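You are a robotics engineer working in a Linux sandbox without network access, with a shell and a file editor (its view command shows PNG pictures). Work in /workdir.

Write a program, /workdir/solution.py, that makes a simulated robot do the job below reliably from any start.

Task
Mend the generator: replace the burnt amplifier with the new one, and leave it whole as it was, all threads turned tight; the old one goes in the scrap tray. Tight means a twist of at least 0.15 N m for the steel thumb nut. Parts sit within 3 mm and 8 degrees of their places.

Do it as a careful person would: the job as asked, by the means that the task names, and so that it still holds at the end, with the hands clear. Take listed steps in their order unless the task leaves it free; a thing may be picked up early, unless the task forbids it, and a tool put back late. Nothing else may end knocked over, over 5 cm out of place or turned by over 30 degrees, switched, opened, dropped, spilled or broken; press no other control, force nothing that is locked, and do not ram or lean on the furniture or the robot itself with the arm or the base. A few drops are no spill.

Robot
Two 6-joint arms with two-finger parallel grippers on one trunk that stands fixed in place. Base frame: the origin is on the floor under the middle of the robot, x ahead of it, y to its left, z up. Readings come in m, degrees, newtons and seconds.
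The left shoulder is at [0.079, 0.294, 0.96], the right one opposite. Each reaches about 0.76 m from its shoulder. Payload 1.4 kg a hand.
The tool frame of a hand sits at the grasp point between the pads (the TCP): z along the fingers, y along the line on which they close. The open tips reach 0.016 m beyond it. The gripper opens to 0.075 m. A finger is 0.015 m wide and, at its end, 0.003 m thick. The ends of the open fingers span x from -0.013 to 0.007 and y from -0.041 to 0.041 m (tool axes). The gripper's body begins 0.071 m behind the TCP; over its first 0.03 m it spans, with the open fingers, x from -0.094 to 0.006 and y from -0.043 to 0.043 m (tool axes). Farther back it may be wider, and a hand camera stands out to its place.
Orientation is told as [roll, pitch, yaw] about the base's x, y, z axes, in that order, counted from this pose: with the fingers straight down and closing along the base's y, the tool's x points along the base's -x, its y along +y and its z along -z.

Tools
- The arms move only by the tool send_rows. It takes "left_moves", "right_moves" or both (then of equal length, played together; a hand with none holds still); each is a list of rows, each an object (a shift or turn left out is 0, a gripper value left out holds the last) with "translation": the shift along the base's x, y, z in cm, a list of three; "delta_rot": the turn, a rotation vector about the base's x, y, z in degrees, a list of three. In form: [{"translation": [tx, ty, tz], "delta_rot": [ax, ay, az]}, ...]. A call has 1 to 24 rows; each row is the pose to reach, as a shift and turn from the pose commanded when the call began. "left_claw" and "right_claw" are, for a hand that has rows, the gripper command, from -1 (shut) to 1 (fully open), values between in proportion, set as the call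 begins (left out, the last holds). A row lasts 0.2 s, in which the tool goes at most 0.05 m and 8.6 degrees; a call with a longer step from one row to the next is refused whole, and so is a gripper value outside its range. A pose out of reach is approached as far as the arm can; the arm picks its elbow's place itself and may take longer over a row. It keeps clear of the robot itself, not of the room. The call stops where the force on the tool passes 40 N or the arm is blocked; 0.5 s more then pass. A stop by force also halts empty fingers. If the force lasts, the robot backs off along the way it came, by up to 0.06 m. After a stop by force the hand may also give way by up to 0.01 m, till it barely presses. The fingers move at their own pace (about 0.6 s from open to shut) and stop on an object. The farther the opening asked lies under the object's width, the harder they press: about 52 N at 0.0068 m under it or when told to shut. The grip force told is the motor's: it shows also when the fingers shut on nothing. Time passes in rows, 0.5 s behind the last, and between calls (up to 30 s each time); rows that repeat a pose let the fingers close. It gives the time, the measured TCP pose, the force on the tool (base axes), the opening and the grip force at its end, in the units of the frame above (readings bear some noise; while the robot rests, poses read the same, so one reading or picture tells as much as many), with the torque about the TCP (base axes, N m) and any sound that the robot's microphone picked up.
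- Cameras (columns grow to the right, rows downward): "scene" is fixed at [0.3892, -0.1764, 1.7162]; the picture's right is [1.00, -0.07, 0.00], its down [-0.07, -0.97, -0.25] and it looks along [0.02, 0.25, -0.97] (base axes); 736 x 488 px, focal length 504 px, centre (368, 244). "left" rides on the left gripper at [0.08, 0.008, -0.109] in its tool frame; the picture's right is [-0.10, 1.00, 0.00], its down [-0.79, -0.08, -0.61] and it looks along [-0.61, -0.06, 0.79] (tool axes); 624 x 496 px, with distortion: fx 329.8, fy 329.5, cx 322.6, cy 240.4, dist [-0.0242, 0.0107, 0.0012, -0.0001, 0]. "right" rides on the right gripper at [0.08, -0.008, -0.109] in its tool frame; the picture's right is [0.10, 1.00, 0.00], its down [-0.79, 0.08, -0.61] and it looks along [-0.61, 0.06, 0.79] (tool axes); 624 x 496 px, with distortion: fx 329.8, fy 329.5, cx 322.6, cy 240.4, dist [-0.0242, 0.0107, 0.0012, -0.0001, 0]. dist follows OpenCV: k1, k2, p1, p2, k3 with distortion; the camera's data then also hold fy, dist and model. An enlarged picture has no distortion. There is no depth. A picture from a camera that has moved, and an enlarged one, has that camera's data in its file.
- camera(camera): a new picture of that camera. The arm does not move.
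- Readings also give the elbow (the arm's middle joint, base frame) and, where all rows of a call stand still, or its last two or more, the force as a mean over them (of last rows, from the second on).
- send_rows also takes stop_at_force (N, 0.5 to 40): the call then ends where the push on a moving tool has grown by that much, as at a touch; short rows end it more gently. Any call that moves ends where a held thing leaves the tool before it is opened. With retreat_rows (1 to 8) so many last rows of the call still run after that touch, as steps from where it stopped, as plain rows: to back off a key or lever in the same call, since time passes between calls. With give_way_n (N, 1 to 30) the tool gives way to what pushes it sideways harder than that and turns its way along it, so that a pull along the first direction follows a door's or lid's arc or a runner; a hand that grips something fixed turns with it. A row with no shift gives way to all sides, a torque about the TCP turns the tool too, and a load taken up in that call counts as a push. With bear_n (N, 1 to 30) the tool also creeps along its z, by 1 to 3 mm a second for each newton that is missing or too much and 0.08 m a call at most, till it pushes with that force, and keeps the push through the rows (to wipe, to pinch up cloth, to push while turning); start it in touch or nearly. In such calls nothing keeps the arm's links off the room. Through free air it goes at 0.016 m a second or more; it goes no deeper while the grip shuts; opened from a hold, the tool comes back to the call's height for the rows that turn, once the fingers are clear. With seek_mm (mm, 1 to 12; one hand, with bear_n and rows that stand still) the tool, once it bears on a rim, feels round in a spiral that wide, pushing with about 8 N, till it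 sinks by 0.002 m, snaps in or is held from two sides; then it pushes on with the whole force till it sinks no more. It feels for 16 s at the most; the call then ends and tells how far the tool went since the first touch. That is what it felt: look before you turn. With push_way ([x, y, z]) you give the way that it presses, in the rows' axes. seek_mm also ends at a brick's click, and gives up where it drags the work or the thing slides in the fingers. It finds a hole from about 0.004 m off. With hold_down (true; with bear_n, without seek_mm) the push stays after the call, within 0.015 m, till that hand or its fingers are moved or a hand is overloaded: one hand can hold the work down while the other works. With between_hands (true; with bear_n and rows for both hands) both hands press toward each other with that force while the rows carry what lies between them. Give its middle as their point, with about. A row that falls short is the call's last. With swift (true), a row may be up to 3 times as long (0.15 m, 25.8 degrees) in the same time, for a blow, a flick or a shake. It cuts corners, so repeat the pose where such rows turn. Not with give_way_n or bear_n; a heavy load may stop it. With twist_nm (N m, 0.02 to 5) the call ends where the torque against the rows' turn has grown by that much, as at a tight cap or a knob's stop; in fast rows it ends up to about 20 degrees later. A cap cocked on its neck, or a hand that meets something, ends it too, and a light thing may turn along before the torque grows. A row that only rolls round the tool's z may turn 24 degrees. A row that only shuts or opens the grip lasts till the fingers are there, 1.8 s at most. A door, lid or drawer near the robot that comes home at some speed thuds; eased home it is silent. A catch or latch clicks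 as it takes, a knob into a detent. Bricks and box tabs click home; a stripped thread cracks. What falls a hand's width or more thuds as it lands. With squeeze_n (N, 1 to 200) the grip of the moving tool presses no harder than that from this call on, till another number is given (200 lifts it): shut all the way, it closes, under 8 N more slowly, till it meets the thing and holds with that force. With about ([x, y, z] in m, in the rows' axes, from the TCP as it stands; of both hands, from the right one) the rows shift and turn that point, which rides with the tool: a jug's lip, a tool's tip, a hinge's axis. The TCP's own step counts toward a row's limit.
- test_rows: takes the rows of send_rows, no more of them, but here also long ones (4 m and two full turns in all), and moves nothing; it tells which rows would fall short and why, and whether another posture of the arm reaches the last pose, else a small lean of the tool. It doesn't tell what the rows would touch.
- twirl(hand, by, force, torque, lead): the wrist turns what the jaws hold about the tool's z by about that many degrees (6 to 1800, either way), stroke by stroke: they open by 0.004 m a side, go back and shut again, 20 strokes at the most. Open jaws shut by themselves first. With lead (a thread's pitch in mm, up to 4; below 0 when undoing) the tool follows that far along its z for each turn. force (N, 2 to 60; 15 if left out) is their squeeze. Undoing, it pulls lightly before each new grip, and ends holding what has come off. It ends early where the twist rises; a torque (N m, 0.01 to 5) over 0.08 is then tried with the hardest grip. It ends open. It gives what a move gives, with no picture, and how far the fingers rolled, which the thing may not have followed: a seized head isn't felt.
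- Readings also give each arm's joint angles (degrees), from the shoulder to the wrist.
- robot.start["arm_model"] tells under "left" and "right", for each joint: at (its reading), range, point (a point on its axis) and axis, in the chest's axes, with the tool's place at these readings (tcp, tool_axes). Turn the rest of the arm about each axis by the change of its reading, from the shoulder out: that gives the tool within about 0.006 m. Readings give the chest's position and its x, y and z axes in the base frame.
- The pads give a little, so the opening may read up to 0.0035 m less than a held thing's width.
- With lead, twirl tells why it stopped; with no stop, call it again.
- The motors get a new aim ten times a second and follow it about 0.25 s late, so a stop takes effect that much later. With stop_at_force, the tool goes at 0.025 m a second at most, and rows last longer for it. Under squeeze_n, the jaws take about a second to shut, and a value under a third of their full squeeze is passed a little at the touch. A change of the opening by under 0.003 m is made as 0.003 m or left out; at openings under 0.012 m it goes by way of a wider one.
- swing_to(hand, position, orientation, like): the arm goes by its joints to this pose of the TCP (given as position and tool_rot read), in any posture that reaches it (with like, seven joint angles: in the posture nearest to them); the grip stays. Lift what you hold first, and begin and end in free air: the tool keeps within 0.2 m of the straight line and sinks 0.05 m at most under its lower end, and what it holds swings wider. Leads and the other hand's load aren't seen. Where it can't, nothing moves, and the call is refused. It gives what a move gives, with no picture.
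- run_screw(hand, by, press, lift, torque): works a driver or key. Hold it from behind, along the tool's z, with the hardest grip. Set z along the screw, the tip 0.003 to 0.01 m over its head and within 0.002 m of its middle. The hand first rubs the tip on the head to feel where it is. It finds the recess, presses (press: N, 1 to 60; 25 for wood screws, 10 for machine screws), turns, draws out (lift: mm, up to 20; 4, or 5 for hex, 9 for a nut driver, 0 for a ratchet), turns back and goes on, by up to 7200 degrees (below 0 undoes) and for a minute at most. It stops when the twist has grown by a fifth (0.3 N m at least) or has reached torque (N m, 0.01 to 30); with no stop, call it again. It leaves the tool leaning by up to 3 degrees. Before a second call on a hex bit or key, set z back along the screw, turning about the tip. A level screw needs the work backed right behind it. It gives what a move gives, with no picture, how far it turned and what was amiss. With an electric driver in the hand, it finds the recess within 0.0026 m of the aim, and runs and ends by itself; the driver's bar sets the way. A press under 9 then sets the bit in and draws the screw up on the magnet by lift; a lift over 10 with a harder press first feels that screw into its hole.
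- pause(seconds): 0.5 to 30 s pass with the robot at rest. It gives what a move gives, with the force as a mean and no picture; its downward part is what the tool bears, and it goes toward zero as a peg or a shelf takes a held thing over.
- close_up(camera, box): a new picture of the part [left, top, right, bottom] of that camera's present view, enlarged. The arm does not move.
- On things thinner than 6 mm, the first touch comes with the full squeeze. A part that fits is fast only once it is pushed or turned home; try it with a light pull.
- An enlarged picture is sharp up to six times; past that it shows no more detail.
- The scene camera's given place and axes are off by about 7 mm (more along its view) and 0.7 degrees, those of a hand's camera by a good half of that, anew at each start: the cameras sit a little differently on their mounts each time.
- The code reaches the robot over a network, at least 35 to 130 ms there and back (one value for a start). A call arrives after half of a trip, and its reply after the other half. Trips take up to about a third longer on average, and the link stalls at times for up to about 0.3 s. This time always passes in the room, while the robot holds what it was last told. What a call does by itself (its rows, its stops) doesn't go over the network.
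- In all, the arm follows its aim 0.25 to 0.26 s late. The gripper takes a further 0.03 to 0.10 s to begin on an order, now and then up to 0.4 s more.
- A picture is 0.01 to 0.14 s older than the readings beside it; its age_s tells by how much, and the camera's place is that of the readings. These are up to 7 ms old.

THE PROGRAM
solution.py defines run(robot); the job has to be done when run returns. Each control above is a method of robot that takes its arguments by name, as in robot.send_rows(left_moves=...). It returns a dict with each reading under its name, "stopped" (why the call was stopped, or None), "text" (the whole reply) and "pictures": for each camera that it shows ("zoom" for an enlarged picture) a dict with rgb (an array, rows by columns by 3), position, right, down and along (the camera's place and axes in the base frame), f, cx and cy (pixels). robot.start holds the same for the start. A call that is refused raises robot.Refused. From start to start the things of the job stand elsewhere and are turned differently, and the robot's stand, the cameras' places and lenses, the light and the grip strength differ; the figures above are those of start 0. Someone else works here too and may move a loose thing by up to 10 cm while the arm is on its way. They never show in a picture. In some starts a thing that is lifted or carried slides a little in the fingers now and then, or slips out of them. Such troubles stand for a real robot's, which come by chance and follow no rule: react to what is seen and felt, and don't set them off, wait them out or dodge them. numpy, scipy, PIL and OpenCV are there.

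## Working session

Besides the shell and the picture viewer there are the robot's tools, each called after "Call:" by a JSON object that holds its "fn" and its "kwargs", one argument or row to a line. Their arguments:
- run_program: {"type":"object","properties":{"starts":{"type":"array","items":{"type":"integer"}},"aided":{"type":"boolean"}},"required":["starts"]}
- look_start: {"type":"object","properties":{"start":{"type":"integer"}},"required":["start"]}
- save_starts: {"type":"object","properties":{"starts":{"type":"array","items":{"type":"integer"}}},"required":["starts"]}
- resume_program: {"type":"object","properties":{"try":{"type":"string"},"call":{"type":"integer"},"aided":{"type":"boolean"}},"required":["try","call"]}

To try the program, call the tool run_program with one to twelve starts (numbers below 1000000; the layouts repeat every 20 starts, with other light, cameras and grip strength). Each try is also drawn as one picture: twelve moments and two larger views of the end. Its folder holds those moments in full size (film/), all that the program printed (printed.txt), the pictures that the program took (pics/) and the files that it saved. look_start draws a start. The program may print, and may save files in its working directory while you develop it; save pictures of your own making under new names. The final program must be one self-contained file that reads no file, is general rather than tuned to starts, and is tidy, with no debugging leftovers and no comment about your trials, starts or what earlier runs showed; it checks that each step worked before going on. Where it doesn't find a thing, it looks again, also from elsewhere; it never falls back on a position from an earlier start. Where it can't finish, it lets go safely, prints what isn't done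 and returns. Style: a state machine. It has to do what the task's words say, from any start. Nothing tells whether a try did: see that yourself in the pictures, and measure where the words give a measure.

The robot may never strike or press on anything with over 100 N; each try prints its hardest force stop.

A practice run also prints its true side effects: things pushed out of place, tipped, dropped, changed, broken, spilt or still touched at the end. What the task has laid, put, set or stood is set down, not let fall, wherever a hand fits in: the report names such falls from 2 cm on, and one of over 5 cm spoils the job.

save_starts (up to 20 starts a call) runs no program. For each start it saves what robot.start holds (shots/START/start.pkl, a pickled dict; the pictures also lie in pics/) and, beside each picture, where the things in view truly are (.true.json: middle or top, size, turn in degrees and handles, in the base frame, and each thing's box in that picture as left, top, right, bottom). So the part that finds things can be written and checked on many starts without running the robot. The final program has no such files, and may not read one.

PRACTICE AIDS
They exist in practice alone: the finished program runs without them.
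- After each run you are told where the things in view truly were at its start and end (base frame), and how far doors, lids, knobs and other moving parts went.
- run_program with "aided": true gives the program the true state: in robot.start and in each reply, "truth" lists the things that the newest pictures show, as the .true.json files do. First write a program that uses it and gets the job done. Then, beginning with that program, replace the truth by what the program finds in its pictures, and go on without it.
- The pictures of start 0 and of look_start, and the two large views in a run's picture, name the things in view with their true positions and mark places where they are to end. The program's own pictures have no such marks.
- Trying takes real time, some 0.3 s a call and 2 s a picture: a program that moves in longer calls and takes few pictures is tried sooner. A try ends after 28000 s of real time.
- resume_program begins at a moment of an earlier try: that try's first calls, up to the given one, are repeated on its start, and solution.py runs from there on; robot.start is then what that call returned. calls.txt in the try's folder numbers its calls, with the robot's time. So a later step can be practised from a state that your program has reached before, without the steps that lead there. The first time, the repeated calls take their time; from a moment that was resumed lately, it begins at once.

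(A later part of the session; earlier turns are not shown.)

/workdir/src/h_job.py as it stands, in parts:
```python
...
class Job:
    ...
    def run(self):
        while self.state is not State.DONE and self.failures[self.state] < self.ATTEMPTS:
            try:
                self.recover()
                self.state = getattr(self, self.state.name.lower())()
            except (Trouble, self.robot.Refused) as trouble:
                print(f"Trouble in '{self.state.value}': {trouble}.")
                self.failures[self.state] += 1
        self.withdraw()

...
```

```bash
cd /workdir && cat src/g_hands.py
```

```text
# ------------------------------------------------------------------------------------ skills

class Hands:
    """What the arms do with things. Each skill checks its outcome and raises Trouble if it failed."""

    TIGHT = 0.27                # N m
    WEIGHT = 13.0               # N, of the generator
    MOST_STROKES = 24
    SQUEEZE = 28                # N: the pads slip on a nut before the whole generator turns
    TRIALS = [(0, 0), (0, 0), (0, -1), (0, 1), (0, 0), (1, 0), (-1, 0), (0, 0)]     # aims, in units of the play
    SLIDE = 0.7                 # a part that the soft arm presses down slides outwards by about this

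    def __init__(self, bench):
        self.bench, self.planner = bench, Planner(bench)

    # ---- taking and laying

    def approach(self, arm, thing, grasp):
        """Brings the open fingers round a thing, looking once more on the way and at the end."""
        bench, likeness = self.bench, thing.kind.likeness if lean_of(grasp) < 12 else 0.25

        def look():
            if thing.fitted or thing is bench.generator:
                bench.sight(arm)
            elif bench.measure(partial(bench.view, arm), thing, thing.pose, 1 + 2 * thing.fallen) < likeness:
                raise Trouble(f"the {thing.name} has been moved")
            return bench.pose_of(thing) @ grasp

        arm.travel(raised(bench.pose_of(thing) @ grasp, 24), True, thing.kind.opening)
        goal = look()
        if length((goal - arm.pose)[:2, 3]) > 20:
            raise Trouble(f"the {thing.name} has been moved")
        if length((goal - arm.pose)[:2, 3]) > 3:
            arm.settle(raised(goal, 22), 2)
        arm.settle(goal, 1.5)
        goal = look()
        miss = length((goal - arm.pose)[:3, 3])
        if miss > 6:
            raise Trouble(f"the fingers did not get round the {thing.name}")
        if miss > 2:
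            arm.settle(goal, 1.5)

    def shut_on(self, arm, thing, hold, squeeze=200):
        grip = invert(hold)
        grip[::2, 3] = (invert(arm.pose) @ self.bench.pose_of(thing))[::2, 3]
        arm.grip(0, squeeze)
        if not thing.kind.fills(arm.opening):
            arm.grip(thing.kind.opening)
            raise Trouble(f"the fingers missed the {thing.name}")
        arm.held, thing.grip = thing, grip

    def let_go(self, arm):
        thing, arm.held = arm.held, None
        thing.grip = None
        arm.grip(thing.kind.opening)

    def check_hold(self, arm):
        if not arm.holding:
            raise Trouble(f"the {arm.held.name} slipped out of the fingers")

    def take(self, thing, onward=None):
        """Picks a thing up, or pulls it out of its seat; gives the arm that holds it."""
        arm = self.planner.taking(thing, self.bench.arms, onward)[0]
        self.bench.employ(arm)
        if not thing.fitted and not thing.fallen:
            self.bench.inspect(arm, thing)
        _, hold, grasp = self.planner.taking(thing, [arm], onward)
        self.approach(arm, thing, grasp)
        self.shut_on(arm, thing, hold)
        if thing.fitted:
            self.pull_out(arm)
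        return arm

    def pull_out(self, arm):
        thing, start = arm.held, arm.pose
        if thing.kind.snaps:
            arm.ease(start, 5, -12)
        if arm.pose[2, 3] < start[2, 3] + thing.kind.entry + 5:
            arm.ease(raised(start, thing.kind.entry + 10), 3, -1)
        self.check_hold(arm)
        if arm.pose[2, 3] < start[2, 3] + thing.kind.entry:
            raise Trouble(f"the {thing.name} does not come off")
        thing.fitted, thing.rise = False, 0.0

    def lay(self, arm, place):
        """Sets the held thing down gently."""
        thing = arm.held
        arm.travel(raised(place, 14 + 14 * (thing is self.bench.burnt)) @ invert(thing.grip))
        self.check_hold(arm)
        self.bench.regard(arm)
        goal = place @ invert(thing.grip)
        arm.ease(goal, 4, 2)
        self.check_hold(arm)
        if arm.pose[2, 3] > goal[2, 3] + 7:
            self.bench.bare &= ~self.bench.footprint(place, thing.kind.size)
            raise Trouble(f"something is in the way of the {thing.name}")
        thing.pose = on_mat(arm.pose @ thing.grip)
        self.let_go(arm)
        arm.go(raised(goal, 30), 15)

    def park(self, arm, onward=None):
        self.lay(arm, self.planner.parking(arm, arm.held, invert(arm.held.grip), onward))

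    def fetch(self, thing, goals, seated):
        """Gets a thing into a hand that can set it at one of the goals, if need be by way of the
        mat; gives the arm and that goal."""
        planner, holds = self.planner, grasps(thing.kind)[0]
        onward = {arm: planner.setting(arm, thing, holds, goals, seated).min(1) for arm in self.bench.arms}
        best = min(onward, key=lambda arm: onward[arm].min() + 8 * (arm is not self.bench.working))
        if onward[best].min() >= planner.NEVER:
            raise Trouble(f"no hand reaches the place for the {thing.name}")
        by_relay = np.min(list(onward.values())) + planner.RELAY
        for _ in range(3):
            arm = self.take(thing, {arm: np.minimum(costs, by_relay) for arm, costs in onward.items()})
            costs = planner.setting(arm, thing, invert(thing.grip)[None], goals, seated)[0]
            if costs.min() < onward[best].min() + planner.RELAY + 10:
                return arm, goals[0][costs.argmin()]
            self.park(arm, (best, holds[[onward[best].argmin()]]))
        raise Trouble(f"the {thing.name} cannot be held as needed")

    # ---- fitting

    def insert(self, thing):
        """Fetches a part and slides it onto its studs or into its sockets; gives the arm, which still holds it."""
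        bench, kind = self.bench, thing.kind
        arm, seat = self.fetch(thing, self.planner.seats(thing), seated=True)
        seat = invert(bench.generator.pose) @ seat

        def hand_at(height, offset=(0, 0)):
            return bench.generator.pose @ frame((*offset, height)) @ seat @ invert(thing.grip)

        def part_at(hand):
            return (invert(bench.generator.pose) @ hand @ thing.grip)[:3, 3] - thing.seat

        def look():
            if thing is not bench.cover:
                bench.sight(arm)

        def line_up(aim, dip):
            """Hovers where the dip takes the part to the aim; gives where it will land."""
            for _ in range(4):
                arm.ease(moved(hand_at(kind.entry, aim), 3.5 * dip / dip[2]))
                look()
                now, later = part_at(arm.pose), part_at(moved(arm.pose, dip))
                landing = (now + (now[2] - kind.entry) / (now[2] - later[2]) * (later - now))[:2]
                if length(landing - aim) < 0.7 * kind.play and 0.5 < now[2] - kind.entry < 7:
                    break
            return landing

        arm.travel(hand_at(kind.entry + 10), calm=True)
        outwards = arm.bearing(arm.pose[:3, 3]) - yaw_of(bench.generator.pose)
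        slide = self.SLIDE * turn(outwards * UP)[:2, 0]
        for trial, spot in enumerate(kind.play * np.array(self.TRIALS)):
            self.check_hold(arm)
            look()
            bench.regard(arm)
            dip = arm.shoulder_stroke()
            landing = line_up(spot - slide, dip)
            arm.heard.clear()
            arm.send(moved(arm.command, np.outer((.5, 1, 1.5, 1.5, 2, 2.5, 2.5), dip)))
            arm.ease(hand_at(kind.entry - kind.lead - 3, spot), 2, min(kind.push, 5))
            self.check_hold(arm)
            look()
            place = part_at(arm.pose)
            sunk = kind.entry - place[2] + 0.1 * trial > kind.lead
            if sunk and length(place[:2]) < 4 and self.push_home(arm, hand_at(kind.rest)):
                return arm
            slide += np.clip(place[:2] - landing - slide, -2, 2) / 2
            arm.ease(hand_at(kind.entry + 8), 4, -1)
        raise Trouble(f"the {thing.name} does not go in")

    def push_home(self, arm, goal):
        """Pushes the held part down, a push fit harder and harder; tells whether it went home."""
        thing = arm.held
        thing.fitted, thing.rise = True, thing.kind.rest
        for more in (0, 6, 12):
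            arm.ease(goal, 4, thing.kind.push + more)
            self.check_hold(arm)
            if "snap" in arm.heard or not thing.kind.snaps:
                break
        else:
            thing.fitted = False
        arm.ease(arm.pose, 8, 0)
        return thing.fitted

    def leave(self, arm):
        """Lets go of a part in the generator and sees that it is at home."""
        thing = arm.held
        self.let_go(arm)
        arm.go(raised(arm.pose, 30), 15)
        self.bench.sight(arm)
        offset = self.bench.offset_of(arm, thing)
        if offset is None or length(offset[:3]) > 2:
            raise Trouble(f"the {thing.name} is not at home")

    def fit_part(self, thing):
        self.leave(self.insert(thing))

    # ---- the nuts

    def over(self, nut, yaw):
        return hand_down(carry(self.bench.pose_of(nut), [NUT.hold])[0] + UP, yaw)

    def regrip(self, arm, nut, yaw, squeeze):
        """Opens, turns the hand back to the start of a stroke, and shuts on the nut again."""
        arm.held = nut.grip = None
        start = self.over(nut, yaw)
        by = (arm.posture(start)[0][5] - arm.joints[5]) * np.sign(arm.axes[5, 2])
        rows = list(arm.aim(arm.rolling(raised(self.over(nut, yaw - by), 5), by, 22)))
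        arm.send([arm.command] * 3 + rows + arm.ending(arm.aim(start), True), NUT.opening, swift=True, squeeze_n=200)
        self.bench.sight(arm)
        if length((self.over(nut, yaw) - arm.pose)[:3, 3]) > 2.2:
            arm.settle(self.over(nut, yaw), 1.8)
        self.shut_on(arm, nut, hand_down(NUT.hold), squeeze)

    def stroke(self, arm, nut, by, step, force, **stop):
        """Turns a nut by the wrist, bearing on it with a force; tells whether the twist ended that."""
        wrist = arm.joints[5]
        poses = arm.rolling(self.over(nut, yaw_of(arm.pose)), by, step, by / 360 * THREAD_PITCH)
        stopped = arm.send(list(arm.aim(poses[[*range(len(poses)), -1]], force)), swift=True, **stop)
        self.check_hold(arm)
        turned = np.sign(by) * abs(arm.joints[5] - wrist)
        nut.rise = float(np.clip(nut.rise + turned / 360 * THREAD_PITCH, 0, THREAD_LENGTH))
        return stopped

    def come_to(self, nut, side):
        """Takes hold of a nut at one end of the wrist's sweep; gives the arm and both ends."""
        bench = self.bench
        arm = bench.nearest_arm(bench.generator.pose)
        bench.employ(arm)
        ends = self.planner.stroke_range(arm, self.over(nut, 0)[:3, 3])
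        self.approach(arm, nut, invert(bench.pose_of(nut)) @ self.over(nut, ends[side]))
        self.shut_on(arm, nut, hand_down(NUT.hold), self.SQUEEZE)
        return arm, *ends

    def unscrew(self, nut):
        """Turns a nut off its stud, pulling lightly so that it comes free at the end of the thread."""
        arm, low, high = self.come_to(nut, 0)
        for _ in range(self.MOST_STROKES):
            height = arm.pose[2, 3]
            if nut.rise < THREAD_LENGTH - 1.5:
                self.stroke(arm, nut, high - low, 22, 0)
            elif self.stroke(arm, nut, high - low, 18, -4, twist_nm=0.15) or nut.rise == THREAD_LENGTH:
                arm.ease(self.over(nut, yaw_of(arm.pose)), 3, -4)
            if arm.pose[2, 3] > height + 4:
                self.pull_out(arm)
                arm.grip(0)
                return arm
            self.regrip(arm, nut, low, self.SQUEEZE)
        raise Trouble(f"the {nut.name} does not come off")

    def screw_down(self, nut):
        """Turns a nut that sits on its stud until it is tight."""
        arm, low, high = self.come_to(nut, 1)
        for _ in range(self.MOST_STROKES):
            if nut.rise > 1.5:
                self.stroke(arm, nut, low - high, 22, 4 * (nut.rise > THREAD_LENGTH - 1))
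            elif self.stroke(arm, nut, low - high, 18, 1, twist_nm=0.1):
                nut.rise = 0.0
                self.regrip(arm, nut, (low + high) / 2 + 45, 200)
                if self.stroke(arm, nut, -90, 3, 1, twist_nm=self.TIGHT) and self.resists(arm, nut):
                    return self.leave(arm)
            self.regrip(arm, nut, high, self.SQUEEZE)
        raise Trouble(f"the {nut.name} does not get tight")

    def resists(self, arm, nut):
        """Whether a nut stands a twist well above the least that counts as tight."""
        return self.stroke(arm, nut, -12, 2, 1, twist_nm=0.75 * self.TIGHT)

    # ---- the generator as a whole

    def shift_generator(self, goal):
        """Skims the closed generator over the mat by its speaker; what it falls short by is added to the next aim."""
        bench, generator, aim = self.bench, self.bench.generator, goal
        for within in (8, 8, 12, 16, 20):
            miss = gap(goal, generator.pose)
            if length(miss[:2]) < within and abs(miss[5]) < within / 2:
                return
            arm, hold, grasp = self.planner.taking(generator, [bench.nearest_arm(generator.pose)])
            bench.employ(arm)
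            self.approach(arm, generator, grasp)
            self.shut_on(arm, generator, hold)
            if generator.home is None:
                generator.home = generator.pose
            arm.ease(raised(arm.pose, 8), 4, -self.WEIGHT)
            end = aim @ invert(generator.grip)
            end = frame(arm.ease(raised(end, 8), 6, -self.WEIGHT) * (1, 1, 0)) @ end
            arm.ease(raised(end, -4), 3, -self.WEIGHT)
            arm.ease(arm.pose, 4, 0)
            self.check_hold(arm)
            self.release_generator(arm)
            aim = moved(aim, np.clip(gap(goal, generator.pose), -10, 10))
        raise Trouble("the generator does not get to its place")

    def release_generator(self, arm):
        generator = self.bench.generator
        generator.pose = on_mat(arm.pose @ generator.grip)
        self.let_go(arm)
        arm.go(raised(arm.pose, 40), 15)
        self.bench.sight(arm, disturbed=True)

    # ---- after trouble

    def free(self, arm):
        """Empties a hand, and notes where a thing that slipped out of it has to be looked for."""
        bench, thing = self.bench, arm.held
        if thing is bench.generator:
            self.release_generator(arm)
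        elif arm.holding and not thing.fitted:
            self.park(arm)
        else:
            slipped = not arm.holding
            thing.pose = on_mat(arm.pose @ thing.grip)
            thing.fallen = not thing.fitted
            self.let_go(arm)
            if slipped and thing.fitted and thing is not bench.cover:
                arm.go(raised(arm.pose, 30), 15)
                bench.sight(arm)
                thing.fitted = bench.offset_of(arm, thing) is not None
                thing.fallen = not thing.fitted

    def rescue(self, thing):
        """Finds a thing that fell and stands it in a clear place, by quarter turns if it has toppled."""
        bench, planner = self.bench, self.planner
        for _ in range(6):
            thing.attitude = None
            bench.inspect(bench.working, thing)
            if not thing.kind.tilt:
                self.park(self.take(thing))
                thing.fallen, thing.attitude = False, None
                return
            holds = grasps(thing.kind)[0]
            onward = np.where(tips_over(thing.kind, holds), 2 * (42 - lean_of(holds)), 3 * planner.RELAY)
            arm = self.take(thing, dict.fromkeys(bench.arms, onward))
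            self.lay(arm, planner.tipping(arm, thing))
        raise Trouble(f"the {thing.name} does not stand up")
```

```bash
cd /workdir && cat dev/hook.py dev/y1.py dev/z6.py dev/drops.py dev/recs.py dev/env.py dev/sub.py; ls dev old
```

```text
# ===================== development harness (not part of the solution) =====================
import pickle, os, sys, time, traceback, glob, io
np.set_printoptions(precision=1,suppress=True,linewidth=220)
ROBOT=None; DEPTH=[0]; DETAIL=set(); STOP_AT=None; PICS=[]; KEEP_PICS=True
def log(*a):
    with open('log.txt','a') as f: print(f'#{ROBOT.n:<4d}{ROBOT.t:5.0f}s'+' '*DEPTH[0] if ROBOT else '',*a,file=f)
class Proxy:
    def __init__(s,robot,n=0):
        s._r=robot; s.start=robot.start; s.Refused=robot.Refused; s.n=n; s.t=0; s.truth={}; s.last=None
    def __getattr__(s,k):
        if k.startswith('_'): raise AttributeError(k)
        f=getattr(s._r,k)
        def g(**kw):
            r=f(**kw); s.n+=1; s.t=r.get('time',s.t); s.last=r
            if r.get('truth'):
                s.truth={}
                for t in r['truth']:
                    if 'centre' in t: s.truth.setdefault(t['name'],[]).append(t)
            if k=='send_rows':
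                x=[l for l in r['text'].split('\n') if 'out of reach' in l or not l.startswith(('left','right','time','chest','stops so far')) and l.strip()]
                if x: log('!!',' | '.join(x)[:200])
            return r
        return g
def six(T,ref=np.eye(4)): return gap(invert(ref)@T,np.eye(4))
def G(): return JOB.bench.generator.pose if JOB.bench.generator.pose is not None else np.eye(4)
def where(arm):
    T=invert(G())@arm.pose; t=arm.held
    s=f"hand{T[:3,3]} y{yaw_of(T):.0f} l{lean_of(T):.0f} F{arm.force} Mz{arm.torque[2]:.2f} op{arm.opening:.1f}"
    if t is not None and getattr(t,'seat',None) is not None:
        g=six(arm.pose@t.grip,JOB.bench.seat_of(t))
        if length(g[:3])<45:
            P=invert(JOB.bench.seat_of(t))@arm.pose@t.grip; s+=f' part{g[:3]} tilt{P[:2,2]*57.3} y{yaw_of(P):.1f}'
    return s
def tru(name,ref=None):
    ref=G() if ref is None else ref
    return [(np.round(carry(invert(ref),[np.array(t['centre'])*1000-MAT_LEVEL*UP])[0]).astype(int).tolist(),round(t['yaw']-float(yaw_of(ref))),t['tilt']) for t in ROBOT.truth.get(name,[])]
def brief(x):
    if isinstance(x,Arm): return x.side[0].upper()
    if isinstance(x,(Thing,Generator)): return x.name
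    if isinstance(x,np.ndarray) and x.shape==(4,4): T=invert(G())@x; return f'G{T[:3,3].round().astype(int)}y{yaw_of(T):.0f}l{lean_of(T):.0f}'
    if isinstance(x,np.ndarray) and x.size<=6: return str(x)
    if isinstance(x,tuple): return '('+','.join(brief(v) for v in x)+')'
    if isinstance(x,(bool,np.bool_,int,str,State,type(None))): return str(x)
    if isinstance(x,float): return f'{x:.1f}'
    return '.'
def wrap(cls,name,before=False,after=None):
    f=getattr(cls,name)
    def g(self,*a,**k):
        if before: log(name,*[brief(x) for x in a])
        DEPTH[0]+=before; t0=time.process_time()
        try: r=f(self,*a,**k)
        finally: DEPTH[0]-=before
        if after:
            s=after(self,r,*a,**k)
            if s: log(name+':',s)
        return r
    setattr(cls,name,g)
for n in ('take','insert','unscrew','screw_down','shift_generator','lay','pull_out','fit_part'): wrap(Hands,n,True)
for n in ('find','inspect'): wrap(Bench,n,True)
wrap(Hands,'rescue',True)
def part_place(arm): t=arm.held; return (invert(G())@arm.pose@t.grip)[:3,3]-t.seat
wrap(Hands,'push_home',after=lambda s,r,arm,*a:f'{r} {part_place(arm)}')
_sight=Bench.sight
def sight(self,arm,*a,**k):
    g=self.generator.pose; p=_sight(self,arm,*a,**k); f=sys._getframe(2)
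    if self.generator.pose is not g: log('generator moved',six(self.generator.pose,g)[[0,1,5]])
    if f.f_code.co_name=='insert' and 'landing' in f.f_locals and arm.held is not None and part_place(arm)[2]<arm.held.kind.entry+1.5: log('trial',f.f_locals['trial'],'land',f.f_locals['landing'],'rest',part_place(arm))
    return p
Bench.sight=sight
wrap(Arm,'ease',after=lambda s,r,pose,step=3,force=None:f'miss{r} sag{s.sag} F{s.force}' if force is None and length(r)>4 else None)
wrap(Hands,'shut_on',after=lambda s,r,arm,*a,**k:None if any(f.name=='regrip' for f in traceback.extract_stack()) else where(arm))
wrap(Planner,'taking',after=lambda s,r,t,*a:f'{r[0].side} yaw{yaw_of(r[2]):.0f} lean{lean_of(r[2]):.0f}')
wrap(Bench,'measure',after=lambda s,r,look,t,guess,*a:f'{t.name} {"lost" if t.lost else t.kind.tilt if t.fallen else r>t.kind.likeness} m={LAST[0].matched:.2f} s={LAST[0].seen:.2f} G{six(LAST[0].pose,G())} d{(LAST[0].pose-guess)[:3,3]}')
wrap(Bench,'regard',after=lambda s,r,arm:f'{r} m={LAST[0].matched:.2f} s={LAST[0].seen:.2f} grip{arm.held.grip[:3,3]} tilt{arm.held.grip[:2,2]*57.3} moved{gap(LAST[0].pose,LAST[1])}')
TRUE={'cover':'generator cover','knob':'ribbed knob','nut':'steel thumb nut','amplifier':'amplifier'}
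def rel(t):
    c=ROBOT.truth.get('generator case')
    return tru(TRUE[t.name.split()[-1]],level(np.array(c[0]['centre'])*1000*(1,1,0),c[0]['yaw'])) if c else ''
wrap(Bench,'offset_of',after=lambda s,r,arm,t:f'{t.name} {r} m={LAST[0].matched:.2f} s={LAST[0].seen:.2f} true {rel(t)}')
wrap(Hands,'stroke',after=lambda s,r,arm,nut,by,*a,**k:f'{by:.0f} {r} rise{nut.rise:.1f} '+where(arm).split(' part')[0] if k or 'strokes' in DETAIL else None)
wrap(Arm,'send',after=lambda s,r,*a,**k:where(s) if any(f.name in DETAIL for f in traceback.extract_stack()) and not any(f.name in('take','lay') and f.name not in DETAIL for f in traceback.extract_stack()) else None)
LAST=[None,None]
_match=Bench.match
def match(self,picture,kind,guess,doubt,*a):
    f=_match(self,picture,kind,guess,doubt,*a); LAST[:]=f,guess
    if KEEP_PICS: keep_pic('match',picture,kind,guess,f)
    return f
Bench.match=match
_recognise=Bench.recognise
def recognise(self,picture,kinds,guess):
    global KEEP_PICS
    KEEP_PICS=False; f,kind=_recognise(self,picture,kinds,guess); KEEP_PICS=True; LAST[:]=f,guess; keep_pic('match',picture,kind,guess,f); return f,kind
Bench.recognise=recognise
_detect=Bench.detect
def detect(self,look,picture,thing,around,*a):
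    if thing.lost: keep_pic('whole',picture,thing.make,around,None)
    return _detect(self,look,picture,thing,around,*a)
Bench.detect=detect
def kind_name(kind):
    ks={k:v for k,v in globals().items() if isinstance(v,Kind) and k.isupper()}
    ks.update({f'{k}.attitudes[{i}]':a for k,v in ks.items() for i,a in enumerate(v.attitudes)})
    return next((k for k,v in ks.items() if v is kind),None)
def keep_pic(tag,picture,kind=None,guess=None,found=None):
    name=kind_name(kind)
    d=dict(picture.__dict__); d['image']=np.clip(d['image'].round(),0,255).astype(np.uint8)
    os.makedirs('seen',exist_ok=True); pickle.dump((tag,d,name,guess,found and found.pose,G()),open(f'seen/{ROBOT.n:04d}_{tag}.pkl','wb'))
_chart=Bench.chart
def chart(self,picture): keep_pic('chart',picture); _chart(self,picture)
Bench.chart=chart
_learn=Arm.learn
def learn(self,seen):
    g=gap(seen,self.pose); _learn(self,seen)
    if self.looks<=3 or length(g[:3])>2.5 or length(g[3:])>1: log(f'sight {self.side[0]} surprise',g,where(self) if self.held else '')
Arm.learn=learn
class Out(pickle.Pickler):
    def persistent_id(s,o):
        if isinstance(o,Proxy): return 'ROBOT'
        if isinstance(o,State): return 'State.'+o.name
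        if isinstance(o,Kind): return kind_name(o)
        if isinstance(o,type):
            return next((k for k,v in globals().items() if v is o and (isinstance(o,Kind) or o in (Job,Bench,Hands,Planner,Arm,Thing,Generator,Picture))),None)
class In(pickle.Unpickler):
    def persistent_load(s,k): return eval(k)
def checkpoint(tag):
    b=JOB.bench; saved=[(p,p.image,p.hidden) for p in [b.overview]+[a.whole_view for a in b.arms] if p is not None]
    for p,_,_ in saved: p.image=p.hidden=None
    with open(f'ck_{ROBOT.n}.pkl','wb') as f: Out(f).dump((ROBOT.n,JOB))
    for p,i,h in saved: p.image,p.hidden=i,h
    log('=====',tag)
class Halt(Exception): pass
_recover=Job.recover
def recover(self):
    checkpoint(self.state.name)
    if self.state.name==STOP_AT: raise Halt()
    _recover(self)
Job.recover=recover
for n in ('unscrew','screw_down','fit_part'):
    def mk(n,f):
        def g(self,t):
            if not os.path.exists(f'ck_{ROBOT.n}.pkl'): checkpoint(n+' '+t.name)
            return f(self,t)
        return g
    setattr(Hands,n,mk(n,getattr(Hands,n)))
_print=print
def print(*a,**k):
    if 'file' not in k: log('PRINT',*a)
    if 'file' in k or not QUIET or 'Trouble' not in str(a): _print(*a,**k)
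RESUME=None; QUIET=False
_free=Hands.free
def free(self,arm):
    t=arm.held; _free(self,arm)
    log('free',t.name,'fallen',t.fallen,'fitted',t.fitted,brief(t.pose))
Hands.free=free
_rescue=Hands.rescue
def rescue(self,t):
    _rescue(self,t); log('RESCUED',t.name)
Hands.rescue=rescue
_inspect=Bench.inspect
def inspect(self,arm,t):
    lost=t.lost
    try: _inspect(self,arm,t)
    finally:
        if lost: log('TRUTH',t.name,tru('burnt amplifier' if t is self.burnt else TRUE[t.name.split()[-1]]))
Bench.inspect=inspect
wrap(Planner,'tipping',after=lambda s,r,arm,t:f'tip{np.degrees(np.arccos(min(1,r[2,2]))):.0f} hand {brief(r@invert(t.grip))}')
def begin(robot):
    global ROBOT,JOB
    ROBOT=Proxy(robot)
    if RESUME: ROBOT.n,JOB=In(open('/workdir/runs/'+RESUME,'rb')).load()
    else: JOB=Job(ROBOT)
    for t in JOB.bench.things:
        if 'kind' in t.__dict__: t.make=t.__dict__.pop('kind')
    return JOB
def run(robot):
    try: begin(robot).run(); checkpoint('END')
    except Halt: pass
    except Exception: log(traceback.format_exc())
Job.ATTEMPTS=4
Job.ATTEMPTS=7; STOP_AT='FIT_COVER'
DROPPED=set(); RNG=[None]; WHICH=('knob','nut','cover','amplifier')
_travel=Arm.travel
def travel(self,pose,*a,**k):
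    t=self.held
    if t is None or t.fallen or t.name in DROPPED or t.name.split()[-1] not in WHICH: return _travel(self,pose,*a,**k)
    if RNG[0] is None: RNG[0]=np.random.default_rng(int(abs(self.mount[0,3])*1e6))
    r=RNG[0]; DROPPED.add(t.name); small=t.kind.size[0]<30
    here=aloft(self.pose); way=(aloft(pose)-here)[:3,3]; u=way/length(way)
    at=frame(way*r.uniform(0,.8))@here
    for _ in range(20):
        w=r.uniform(0,40 if small else 12)*turn(r.uniform(0,360)*UP)[0]; P=moved(at,np.r_[0,0,0,w])
        if self.reach(P[None])[0][0]>2: break
    else: P=at
    _travel(self,frame(-25*u)@P)
    try: self.send([self.aim(frame(k*u)@P) for k in (-15,-5,5,15)],t.kind.width+6)
    except Trouble: pass
    self.grip(0); log('DROP',t.name,brief(self.pose)); raise Trouble('injected')
Arm.travel=travel
_recover2=Job.recover
def recover2(self):
    if self.failures[self.state]>=6:
        for t in self.bench.things:
            if t.fallen and t.grip is None and t.kind.size[0]<30: log('GIVEN UP',t.name); t.fallen=False; t.attitude=None; self.failures[self.state]=2
    _recover2(self)
Job.recover=recover2
import re,sys,glob
# one line per drop: what was seen, done and what went wrong
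pat=sys.argv[2] if len(sys.argv)>2 else '.'
for d in sorted(glob.glob(f'/workdir/runs/{sys.argv[1]}*')):
    out=None; last=''
    def flush():
        if out and re.search(pat,out[:32]): print(out[:int(sys.argv[3]) if len(sys.argv)>3 else 260])
    for l in open(d+'/log.txt'):
        m=re.match(r'#(\d+)\s+\d+s\s*(.*)',l)
        if not m: continue
        n,t=m.groups()
        if t.startswith('free') and 'fallen True' in t and (out is None or t.split(' fallen')[0][5:] not in out[:32]):
            flush(); out=f'{d[-2:]} #{n} {t.split(" fallen")[0][5:]}:'; first=True; seen=False; bad=0
        if out is None: continue
        if t.startswith('inspect'): seen=False; bad=0
        if t.startswith('measure'):
            g=re.match(r'measure: .*? (lost|\d+\.?\d*) m=(\S+) s=\S+ G\[(.*?)\]',t)
            if g and g[1]=='lost': bad+=1
            elif g and not seen:
                v=[round(float(x)) for x in g[3].split()]; out+=f' {"x"*min(bad,3)}<{float(g[1]):.0f}|{g[2][1:]}'+(f'@{v[0]},{v[1]},{v[2]}' if first else '')+'>'; seen=True; first=False
        if t.startswith('tipping'): out+=' '+t.split()[1]
        if t.startswith('PRINT Trouble'): out+=' !'+'_'.join(t.split(': ')[1].replace('the ','').split()[-4:]).rstrip('.')[:22]
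        if t.startswith(('RESCUED','GIVEN')): out+=' '+t.split()[0]; flush(); out=None
    flush()
exec(open('/workdir/dev/env.py').read())
import re
def recs(prefix):
    """every recognise call: run, call, name, result, m, G pose, truth list"""
    R=[]
    for d in sorted(glob.glob(f'/workdir/runs/{prefix}*')):
        cur=[]; lost=False
        for l in open(d+'/log.txt'):
            m=re.match(r'#(\d+)\s+\d+s\s*(.*)',l)
            if not m: continue
            n,t=int(m[1]),m[2]
            if t.startswith('inspect'): cur=[]; lost=True
            g=re.match(r'measure: (.*?) (lost|\d+\.?\d*) m=(\S+) s=\S+ G\[(.*?)\]',t)
            if g and lost: cur.append(dict(run=os.path.basename(d),n=n,name=g[1],res=g[2],m=float(g[3]),G=np.array(g[4].split(),float)))
            if t.startswith('TRUTH'):
                for c in cur: c['truth']=eval(t[t.index('['):])
                R+=cur; cur=[]; lost=False
    return R
def crop(p,kind,f,text,size=200,mm=24):
    c=p.pixels(carry(f,[(0,0,8)]))[0]; s=p.focal[0]/length(p.pose[:3,3]-f[:3,3]); k=size/(2*mm*s)
    im=drawfit(p,kind.outline,f,k,''); x,y=(c*k).astype(int); x=np.clip(x,0,im.shape[1]); y=np.clip(y,0,im.shape[0])
    im=np.pad(im,((size//2,)*2,(size//2,)*2,(0,0)))[y:y+size,x:x+size].copy(); cv2.putText(im,text,(2,14),0,.5,(0,255,255),1,cv2.LINE_AA); return im
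import glob
for f in sorted(glob.glob('/workdir/src/[a-z]_*.py')): exec(compile(open(f).read(),f,'exec'))
import pickle,os,sys,time
np.set_printoptions(precision=1,suppress=True,linewidth=220)
def pic_of(d):
    p=Picture.__new__(Picture); p.__dict__.update(d); p.image=p.image.astype(np.float32); return p
def seen(run,n):
    tag,d,name,guess,found,G=pickle.load(open(glob.glob(f'/workdir/runs/{run}/seen/{n:04d}_*.pkl')[0],'rb')); return pic_of(d),eval(name or 'None'),guess,found,G
class In(pickle.Unpickler):
    def persistent_load(s,k): return None if k=='ROBOT' else eval(k)
def ck(run,n=None):
    n=n if n is not None else max(int(f.split('_')[-1][:-4]) for f in glob.glob(f'/workdir/runs/{run}/ck_*.pkl'))
    J=In(open(f'/workdir/runs/{run}/ck_{n}.pkl','rb')).load()[1]
    for t in J.bench.things:
        if 'kind' in t.__dict__: t.make=t.__dict__.pop('kind')
    return J
def drawfit(p,outline,pose,sc=1,text=''):
    im=np.clip((p.image[...,::-1]/255)**.7*255,0,255).astype(np.uint8).copy(); im[p.hidden>0]//=2
    im=cv2.resize(im,None,fx=sc,fy=sc)
    if outline is not None:
      e=outline(carry(invert(pose),p.pose[None,:3,3])[0]); g=max(1,.25*p.focal[0]/length(p.pose[:3,3]-pose[:3,3]))
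      m,a,f=trace_edges(p,pose,e,2*g); px=p.pixels(carry(pose,e[:,:3])); r=((px-m)*a).sum(1)
      for u,ok,rr in zip(px,f,r):
        if abs(u).max()<3000: cv2.circle(im,tuple(np.round(((u+.5)*sc-.5)*16).astype(int)),24,(0,255,0) if ok and abs(rr)<g else (0,0,255),-1,cv2.LINE_AA,4)
    cv2.putText(im,text,(4,20),0,.7,(0,255,255),2,cv2.LINE_AA)
    return im
def sheet(ims,cols,name='/workdir/view/m.png',sc=1):
    h=max(i.shape[0] for i in ims);w=max(i.shape[1] for i in ims)
    ims=[np.pad(i,((0,h-i.shape[0]),(0,w-i.shape[1]),(0,0))) for i in ims]; ims+=[ims[0]*0]*(-len(ims)%cols)
    cv2.imwrite(name,cv2.resize(np.vstack([np.hstack(ims[i:i+cols]) for i in range(0,len(ims),cols)]),None,fx=sc,fy=sc,interpolation=cv2.INTER_AREA))
def rectified(p,ref,z,half=30,s=8):
    g=(np.arange(int(2*half*s))+.5)/s-half
    P=np.stack(np.broadcast_arrays(g[None,:],-g[:,None],float(z)),-1)
    im=np.clip((p.colours(p.pixels(carry(ref,P)))[...,::-1]/255)**.6*255,0,255).astype(np.uint8).copy()
    for k in range(-int(half//5)*5,int(half)+1,5):
        q=int((k+half)*s); im[q-1:q,::6]=(0,255,255); im[::6,q-1:q]=(0,255,255)
    return im
def drawmap(b,text=''):
    im=np.repeat((60+120*b.bare)[...,None],3,2).astype(np.uint8)
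    for t in b.standing(): im[b.footprint(t.pose,t.kind.size)]=(0,0,255) if t is b.new else (0,160,255) if t is b.tray else (200,160,0)
    im=cv2.resize(im[::-1],None,fx=1.6,fy=1.6,interpolation=cv2.INTER_NEAREST); cv2.putText(im,text,(4,20),0,.7,(0,255,255),2); return im
def sub(p,*pairs):
    s=open(p).read()
    for a,b in pairs:
        assert s.count(a)==1,(p,a,s.count(a))
        s=s.replace(a,b)
    open(p,'w').write(s)
def between(p,a,b,new):
    s=open(p).read(); i=s.index(a); j=s.index(b,i) if b else len(s)
    open(p,'w').write(s[:i]+new+s[j:])
dev:
anyview.py
base.py
c1.py
c2.py
c3.py
c4.py
c5.py
cal1.pkl
cal2.pkl
drops.py
e1.py
e10.py
e2.py
e3.py
e4.py
e5.py
e6.py
e7.py
e8.py
e9.py
env.py
f1.py
f2.py
f3.py
g1.py
g2.py
g3.py
g4.py
hook.py
inside.pkl
lay.py
lib0.py
mk.sh
mont.py
pm.py
recs.py
sub.py
sv.py
t1.py
t2.py
t3.py
t4.py
t5.py
t_first.py
t_plan.py
t_scene.py
t_tip.py
v1.py
vis.py
x1.py
x2.py
x3.py
x5.py
y1.py
y2.py
y3.py
y4.py
y5.py
z1.py
z2.py
z3.py
z4.py
z5.py
z6.py

old:
solution_035.py
src_028
src_029
src_033
src_1
```

```bash
cd /workdir && for r in 024 025 026 027 028 029 030 031 032 033 034 035; do for d in runs/${r}_*; do [ -f $d/printed.txt ] && echo "$(basename $d): $(grep -c . $d/calls.txt) calls; $(grep -h -i 'trouble' $d/printed.txt | sed "s/Trouble in //" | cut -c1-90 | head -4 | tr '\n' '|')"; done; done 2>/dev/null | cut -c1-260
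```

```text
024_start6: 166 calls; 
025_start6: 283 calls; 
026_start20: 498 calls; 'lay the burnt amplifier in the scrap tray': the fingers did not get round the burnt ampli|'turn the nuts on tight': the left arm stopped: stopped in row 12 (left hand): the force o|'turn the nuts on tight': the left arm stopped: stoppe
026_start22: 99 calls; 'undo the nuts': something is in the way of the left nut.|'undo the nuts': something is in the way of the left nut.|'undo the nuts': something is in the way of the left nut.|
026_start26: 283 calls; 'bring the generator within reach': the left arm stopped: stopped in row 8 (left hand): th|'lay the burnt amplifier in the scrap tray': the scrap tray was not where it had been.|'lay the burnt amplifier in the scrap tray': the scrap tra
026_start28: 503 calls; 'plug in the new amplifier': the fingers did not get round the new amplifier.|
026_start33: 171 calls; 'pull off the knobs': the left arm stopped: stopped in row 11 (left hand): the held thing |'lay the burnt amplifier in the scrap tray': the generator is not in view.|'lay the burnt amplifier in the scrap tray': the generator is not in v
026_start37: 453 calls; 
027_start22: 10 calls; 
028_start22: 231 calls; 
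029_start40: 681 calls; 'plug in the new amplifier': the new amplifier does not go in.|'plug in the new amplifier': the new amplifier does not go in.|'plug in the new amplifier': the new amplifier does not go in.|'plug in the new amplifier': the new amplifier 
029_start41: 543 calls; 'find the things': the right camera gets no clear view of the generator.|'find the things': the right camera gets no clear view of the generator.|
029_start42: 648 calls; 'plug in the new amplifier': the new amplifier does not go in.|'plug in the new amplifier': the new amplifier does not go in.|'plug in the new amplifier': the new amplifier does not go in.|'plug in the new amplifier': the new amplifier 
029_start43: 814 calls; 'plug in the new amplifier': the new amplifier does not go in.|'put the generator back in its place': the generator does not get to its place.|'put the generator back in its place': the generator does not get to its place.|'put the gene
029_start44: 806 calls; 'plug in the new amplifier': the new amplifier does not go in.|'plug in the new amplifier': the new amplifier does not go in.|
029_start45: 715 calls; 'turn the nuts on tight': the left nut has been moved.|'put the generator back in its place': the generator does not get to its place.|'put the generator back in its place': the generator does not get to its place.|'put the generator ba
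029_start46: 246 calls; 'lift off the cover': the left arm stopped: stopped in row 13 (left hand): the held thing |'plug in the new amplifier': the right arm does not reach that far.|'plug in the new amplifier': the right arm does not reach that far.|'plug in 
029_start47: 860 calls; 'plug in the new amplifier': the new amplifier does not go in.|'plug in the new amplifier': the new amplifier does not go in.|'plug in the new amplifier': the new amplifier does not go in.|
029_start48: 595 calls; 'push the knobs on': the volume knob has been moved.|
029_start49: 622 calls; 'plug in the new amplifier': the new amplifier does not go in.|'plug in the new amplifier': the new amplifier does not go in.|'plug in the new amplifier': the new amplifier does not go in.|'plug in the new amplifier': the new amplifier 
029_start50: 704 calls; 'find the things': the generator is nowhere to be seen.|'find the things': the generator is nowhere to be seen.|'find the things': the generator is nowhere to be seen.|'plug in the new amplifier': the new amplifier does not go in.|
029_start51: 387 calls; 'turn the nuts on tight': the right nut has been moved.|'turn the nuts on tight': the right nut has been moved.|'turn the nuts on tight': the right nut has been moved.|'turn the nuts on tight': the right nut has been moved.|
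030_start42: 3 calls; 
031_start42: 49 calls; 
032_start42: 535 calls; 
033_start42: 460 calls; 'turn the nuts on tight': the left nut has been moved.|
033_start46: 502 calls; 
033_start50: 232 calls; 'lift off the cover': the left arm stopped: stopped in row 8 (left hand): the held thing l|'lift off the cover': no hand can get at the cover.|'lift off the cover': the cover has been moved.|'lift off the cover': the cover has been move
033_start51: 533 calls; 
033_start52: 518 calls; 'plug in the new amplifier': the fingers missed the new amplifier.|
033_start53: 520 calls; 
033_start54: 458 calls; 
033_start55: 525 calls; 
033_start56: 552 calls; 'undo the nuts': the left arm stopped: stopped in row 8 (left hand): the held thing left t|
033_start57: 499 calls; 
033_start58: 478 calls; 
033_start59: 537 calls; 
034_start58: 275 calls; 
035_start60: 596 calls; 'bring the generator within reach': the left arm stopped: stopped in row 10 (left hand): t|'plug in the new amplifier': the left arm stopped: stopped in row 8 (left hand): the force|
035_start61: 459 calls; 'push the knobs on': the pitch knob has been moved.|
035_start62: 443 calls; 'push the knobs on': the volume knob has been moved.|
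035_start63: 955 calls; 'lay the burnt amplifier in the scrap tray': the burnt amplifier is not in the scrap tray.|'plug in the new amplifier': the fingers did not get round the new amplifier.|'turn the nuts on tight': the left arm stopped: stopped in row 6 (l
035_start64: 489 calls; 
035_start65: 541 calls; 'put the cover on': the cover has been moved.|
```

```bash
cd /workdir && python3 dev/drops.py 036 . 230
```

```text
66 #56 pitch knob: <180|.00@-106,-26,2> tip84 <90|.96> tip77 <0|.99> RESCUED
66 #108 volume knob: xxx<90|.86@40,-44,39> tip77 <0|.96> RESCUED
66 #195 left nut: <180|.84@24,114,2> tip84 <90|.83> tip77 xx<90|.63> tip0 !right_arm_stopped xxx<90|.64> !nut_has_been_moved xxx<180|.93> tip84 !way_of_left_nut xx<90|.61> !nut_has_been_moved xx<0|.64> RESCUED
66 #356 right nut:
67 #40 pitch knob: xxx<90|.92@-42,-20,39> tip77 <0|.96> RESCUED
67 #85 volume knob: xxx<0|.97@29,-10,38> RESCUED
67 #152 left nut: x<180|.76@-100,-170,-1> !not_reach_that_far !left_arm_stopped !not_reach_that_far !not_reach_that_far !not_reach_that_far GIVEN
67 #211 right nut: xxx<90|.67@287,128,0> !where_it_had_been xxx<90|.57> !where_it_had_been xxx<90|.58> !where_it_had_been GIVEN
67 #310 cover: x<0|.96@-25,9,50> RESCUED
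67 #337 burnt amplifier: !nowhere_to_be_seen !nowhere_to_be_seen xxx<0|.71@174,43,-2> !where_it_had_been !nowhere_to_be_seen !nowhere_to_be_seen !nowhere_to_be_seen
68 #56 pitch knob: xxx<0|.62@-28,-16,36> !get_at_pitch_knob xxx<180|.58> !get_round_pitch_knob xxx<90|.55> !knob_has_been_moved xxx<90|.58> !knob_has_been_moved xxx<90|.58> tip77 <0|.99> RESCUED
68 #175 volume knob: xx<90|.56@183,28,4> !knob_has_been_moved
69 #38 pitch knob: xxx<90|.89@-8,-41,40> tip77 <0|.93> RESCUED
69 #85 volume knob: <180|.91@25,-82,1> tip84 <90|.81> tip77 <0|.90> RESCUED
69 #182 left nut: <180|.87@16,96,3> tip84 !way_of_left_nut <180|.82> tip84 <90|.93> tip77 <0|.96> RESCUED
69 #296 right nut: <180|.89@-61,89,1> tip84 <90|.66> tip0 !left_arm_stopped <90|.84> tip0 <90|.92> tip77 <0|.98> RESCUED
69 #375 cover: xx<0|.87@-25,54,32> RESCUED
69 #410 burnt amplifier: !nowhere_to_be_seen !nowhere_to_be_seen !nowhere_to_be_seen !nowhere_to_be_seen !nowhere_to_be_seen !nowhere_to_be_seen
70 #51 pitch knob: <180|.97@-26,-83,1> tip84 <90|.91> tip77 <0|.93> RESCUED
70 #105 volume knob: xxx<0|.96@41,-14,38> !right_arm_stopped <0|.94> RESCUED
70 #185 left nut: xxx<0|.97@-37,47,38> RESCUED
70 #261 right nut: xxx<90|.61@-2,-6,43> !fingers_missed_right_n xxx<90|.61> !get_at_right_nut xxx<90|.57> !get_at_right_nut xxx<90|.61> !get_at_right_nut GIVEN
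70 #314 cover: x<0|.91@-48,26,48> RESCUED
70 #343 burnt amplifier: xxx<0|.70@-6,-6,15> !get_at_burnt_amplifier xxx<0|.70> !get_at_burnt_amplifier xxx<0|.69> !get_at_burnt_amplifier xxx<0|.65> !get_at_burnt_amplifier xxx<0|.69> !get_at_burnt_amplifier xxx<0|.72> !get_at_bu
71 #52 pitch knob: <90|.63@2,16,41> !get_at_pitch_knob xxx<90|.56> !get_at_pitch_knob xxx<90|.68> !get_at_pitch_knob xxx<90|.56> !get_at_pitch_knob xxx<90|.61> !get_at_pitch_knob GIVEN
71 #167 volume knob: xxx<0|.00@54,-12,38> RESCUED
71 #235 left nut: xxx<0|.85@-33,49,38> RESCUED
71 #321 right nut: xxx<0|.00@59,5,38> RESCUED
71 #351 cover: <0|.89@-90,5,34> !left_arm_stopped <0|.85> RESCUED
71 #388 burnt amplifier: !nowhere_to_be_seen !nowhere_to_be_seen !nowhere_to_be_seen !nowhere_to_be_seen !nowhere_to_be_seen !nowhere_to_be_seen
72 #39 pitch knob: xxx<0|.97@-10,-35,38> RESCUED
72 #72 volume knob: <0|.96@39,-1,37> !get_at_volume_knob xxx<0|.90> !get_at_volume_knob xxx<0|.89> !get_at_volume_knob xxx<0|.93> !get_at_volume_knob GIVEN
72 #149 left nut: <180|.94@-12,108,0> tip84 xxx<90|.80> tip84 <0|.94> RESCUED
72 #249 right nut: xxx<90|.59@7,4,37> !get_at_right_nut xxx<90|.73> !get_at_right_nut xxx<90|.68> !get_at_right_nut xxx<90|.61> !get_at_right_nut GIVEN
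72 #305 cover: <0|.94@-96,31,32> RESCUED
72 #335 burnt amplifier: !nowhere_to_be_seen !nowhere_to_be_seen !nowhere_to_be_seen !nowhere_to_be_seen !nowhere_to_be_seen !nowhere_to_be_seen
73 #51 pitch knob: xxx<90|.61@-8,20,37> !get_at_pitch_knob xxx<90|.60> !get_at_pitch_knob xxx<90|.58> !get_at_pitch_knob xxx<90|.56> !get_at_pitch_knob xxx<90|.63> !get_round_pitch_knob GIVEN
73 #123 volume knob: xx<90|.61@-3,17,38> !get_at_volume_knob xxx<0|.00> RESCUED
73 #198 left nut: xxx<0|.98@-89,-38,0> RESCUED
73 #283 right nut: xx<90|.61@242,4,2> !get_round_right_nut xxx<90|.59> !fingers_missed_right_n xxx<90|.61> !fingers_missed_right_n xxx<180|.91> !get_round_right_nut GIVEN
73 #393 cover: <0|.89@-75,16,40> !in_way_of_cover <0|.00> RESCUED
73 #439 burnt amplifier: !nowhere_to_be_seen !nowhere_to_be_seen !nowhere_to_be_seen !nowhere_to_be_seen !nowhere_to_be_seen !nowhere_to_be_seen
74 #40 pitch knob: xxx<0|.99@-40,-14,39> RESCUED
74 #69 volume knob: xxx<0|.96@40,-8,38> !get_at_volume_knob xxx<0|.94> !get_at_volume_knob xxx<0|.93> !get_at_volume_knob xxx<0|.93> !get_at_volume_knob GIVEN
74 #305 right nut: xxx<0|.99@72,15,40> RESCUED
74 #334 cover: <0|.92@0,64,29> RESCUED
74 #361 burnt amplifier: xxx<0|.81@-10,39,24> !get_at_burnt_amplifier !nowhere_to_be_seen !nowhere_to_be_seen xxx<0|.79> !get_at_burnt_amplifier !nowhere_to_be_seen xxx<0|.67> !where_it_had_been
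75 #54 pitch knob: <90|.60@-87,195,-2> !knob_has_been_moved <0|.93> RESCUED
75 #92 volume knob: <90|.91@34,-75,-1> tip77 x<0|.93> RESCUED
75 #174 left nut: xxx<0|.00@-61,0,38> RESCUED
75 #251 right nut: xxx<90|.72@237,-13,-1> !nut_has_been_moved xxx<90|.55> !nut_has_been_moved xxx<90|.57> !fingers_missed_right_n xxx<90|.57> !nut_has_been_moved GIVEN
75 #324 cover: x<0|.00@11,-5,51> RESCUED
75 #354 burnt amplifier: xxx<0|.77@-9,15,12> !get_at_burnt_amplifier xxx<0|.78> !get_at_burnt_amplifier xxx<0|.78> !get_at_burnt_amplifier xxx<0|.82> !get_at_burnt_amplifier xxx<0|.76> !get_at_burnt_amplifier xxx<0|.82> !get_at_bu
76 #55 pitch knob: x<0|.94@-7,-27,39> !get_at_pitch_knob xxx<0|.92> !get_at_pitch_knob xxx<0|.93> !get_at_pitch_knob xxx<0|.92> !get_at_pitch_knob xxx<0|.96> !get_at_pitch_knob GIVEN
76 #101 volume knob: xxx<0|.94@41,-19,38> RESCUED
76 #168 left nut: <180|.93@-32,76,1> tip0 <180|.84> tip84 xxx<90|.87> tip77 xxx<0|.97> RESCUED
76 #289 right nut: xxx<90|.57@9,14,33> !get_at_right_nut xxx<90|.82> !get_at_right_nut xxx<90|.71> !fingers_missed_right_n xxx<90|.58> !fingers_missed_right_n GIVEN
76 #389 cover: x<0|.90@-45,58,35> !in_way_of_cover <0|.92> RESCUED
76 #437 burnt amplifier: !nowhere_to_be_seen !nowhere_to_be_seen !nowhere_to_be_seen !nowhere_to_be_seen !nowhere_to_be_seen !nowhere_to_be_seen
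77 #39 pitch knob: xxx<90|.81@-43,-2,41> !get_at_pitch_knob xxx<180|.59> !get_round_pitch_knob xxx<90|.97> !get_at_pitch_knob xxx<180|.63> !fingers_missed_pitch_k xxx<90|.94> !get_at_pitch_knob GIVEN
77 #130 volume knob: xxx<90|.71@39,-15,40> tip0 <0|.99> RESCUED
77 #286 left nut: <90|.90@-36,-114,0> tip0 <90|.80> tip77 <0|.92> RESCUED
77 #391 right nut: x<90|.64@165,-82,-2> !nut_has_been_moved xxx<0|.97> RESCUED
77 #432 cover: <0|.98@90,50,32> RESCUED
77 #462 burnt amplifier: !nowhere_to_be_seen !nowhere_to_be_seen !nowhere_to_be_seen !nowhere_to_be_seen !nowhere_to_be_seen !nowhere_to_be_seen
```

```bash
cd /workdir && grep -h "TRUTH burnt" runs/036_*/log.txt | awk '{$1="";$2="";print}' | uniq | head -30; for d in runs/036_*; do n=$(grep -m1 "DROP burnt" $d/log.txt | cut -d' ' -f1); echo $d $n $(grep -m1 "DROP burnt" $d/log.txt | sed 's/.*DROP//') $(ls $d/seen | awk -F_ -v n=${n#\#} '$1>n' | head -14 | tr '\n' ' ' | sed 's/.pkl//g'); done; cat dev/sv.py dev/pm.py
```

```text
  TRUTH burnt amplifier [([94, 41, 13], -47, 95)]
  TRUTH burnt amplifier [([6, -6, 24], 17, 95)]
  TRUTH burnt amplifier [([4, -26, 26], -78, 17)]
  TRUTH burnt amplifier [([13, 39, 29], 181, 148)]
  TRUTH burnt amplifier [([-16, -31, 31], 215, 121)]
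  TRUTH burnt amplifier [([-11, 27, 23], -1, 10)]
  TRUTH burnt amplifier [([2, 43, 29], 192, 48)]
  TRUTH burnt amplifier [([-7, 14, 23], 2, 0)]
  TRUTH burnt amplifier [([-33, 13, 22], 174, 0)]
  TRUTH burnt amplifier [([-43, 8, 24], 165, 170)]
runs/036_start66 0002_match 0003_match 0006_chart 0006_match 0008_chart 0008_match 0010_chart 0013_chart 0013_match 0015_chart 0015_match 0017_chart 0020_match 0021_chart
runs/036_start67 #336 burnt amplifier G[113 30 109]y-0l3 0339_whole 0340_match 0341_match 0342_match 0343_match 0344_match 0344_whole 0345_match 0346_match 0347_match 0348_match 0349_match 0351_whole 0352_match
runs/036_start68 0002_match 0005_chart 0005_match 0007_chart 0007_match 0009_chart 0013_chart 0013_match 0015_chart 0015_match 0017_chart 0020_match 0021_match 0022_match
runs/036_start69 #409 burnt amplifier G[ 32 16 100]y-179l10 0412_whole 0413_match 0414_match 0415_match 0416_match 0417_match 0417_whole 0418_match 0419_match 0420_match 0421_match 0422_match 0424_whole 0425_match
runs/036_start70 #342 burnt amplifier G[19 36 98]y180l8 0345_whole 0346_match 0347_match 0348_match 0349_match 0350_match 0350_whole 0351_match 0352_match 0353_match 0354_match 0355_match 0357_whole 0358_match
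runs/036_start71 #387 burnt amplifier G[ 8 65 109]y-0l7 0390_whole 0391_match 0392_match 0393_match 0394_match 0395_match 0395_whole 0396_match 0397_match 0398_match 0399_match 0400_match 0402_whole 0403_match
runs/036_start72 #334 burnt amplifier G[ 73 -36 109]y-0l5 0337_whole 0338_match 0339_match 0340_match 0341_match 0342_match 0342_whole 0343_match 0344_match 0345_match 0346_match 0347_match 0349_whole 0350_match
runs/036_start73 #438 burnt amplifier G[ 24 15 108]y-0l7 0441_whole 0442_match 0443_match 0444_match 0445_match 0446_match 0446_whole 0447_match 0448_match 0449_match 0450_match 0451_match 0453_whole 0454_match
runs/036_start74 #360 burnt amplifier G[ 83 59 110]y-0l9 0363_whole 0364_match 0365_match 0366_match 0367_match 0368_match 0368_whole 0369_match 0370_match 0371_match 0372_match 0373_match 0375_whole 0376_match
runs/036_start75 #353 burnt amplifier G[ 29 24 109]y0l0 0356_whole 0357_match 0358_match 0359_match 0360_match 0361_match 0361_whole 0362_match 0363_match 0364_match 0365_match 0366_match 0368_whole 0369_match
runs/036_start76 #436 burnt amplifier G[-73 -5 98]y-180l4 0439_whole 0440_match 0441_match 0442_match 0443_match 0444_match 0444_whole 0445_match 0446_match 0447_match 0448_match 0449_match 0451_whole 0452_match
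runs/036_start77 #461 burnt amplifier G[ 46 -15 99]y-0l9 0464_whole 0465_match 0466_match 0467_match 0468_match 0469_match 0469_whole 0470_match 0471_match 0472_match 0473_match 0474_match 0476_whole 0477_match
exec(open('/workdir/dev/env.py').read())
# sv.py RUN n n n ... : the fits of these calls
run=sys.argv[1]; ims=[]
for n in sys.argv[2:]:
    if '/' in n: run,n=n.split('/')
    p,k,g,f,G=seen(run,int(n)); ims.append(drawfit(p,k and k.outline,f,text=n))
c=min(len(ims),4 if len(ims)>6 else 3); sheet(ims,c,sc=min(1,1500/c/624))
import cv2,sys,glob,numpy as np
run=sys.argv[1]; ns=sys.argv[3:]; cols=int(sys.argv[2]); ims=[]
for n in ns:
    f=glob.glob(f'/workdir/runs/{run}/pics/{int(n):03d}_*.png')[0]; im=cv2.resize(cv2.imread(f),(1280//cols,int(1280//cols*.795)),interpolation=cv2.INTER_AREA)
    im=np.clip((im/255.)**.7*255,0,255).astype(np.uint8); cv2.putText(im,n,(4,20),0,.7,(0,255,255),2); ims.append(im)
ims+=[ims[0]*0]*(-len(ims)%cols)
cv2.imwrite('/workdir/view/m.png',np.vstack([np.hstack(ims[i:i+cols]) for i in range(0,len(ims),cols)]))
```

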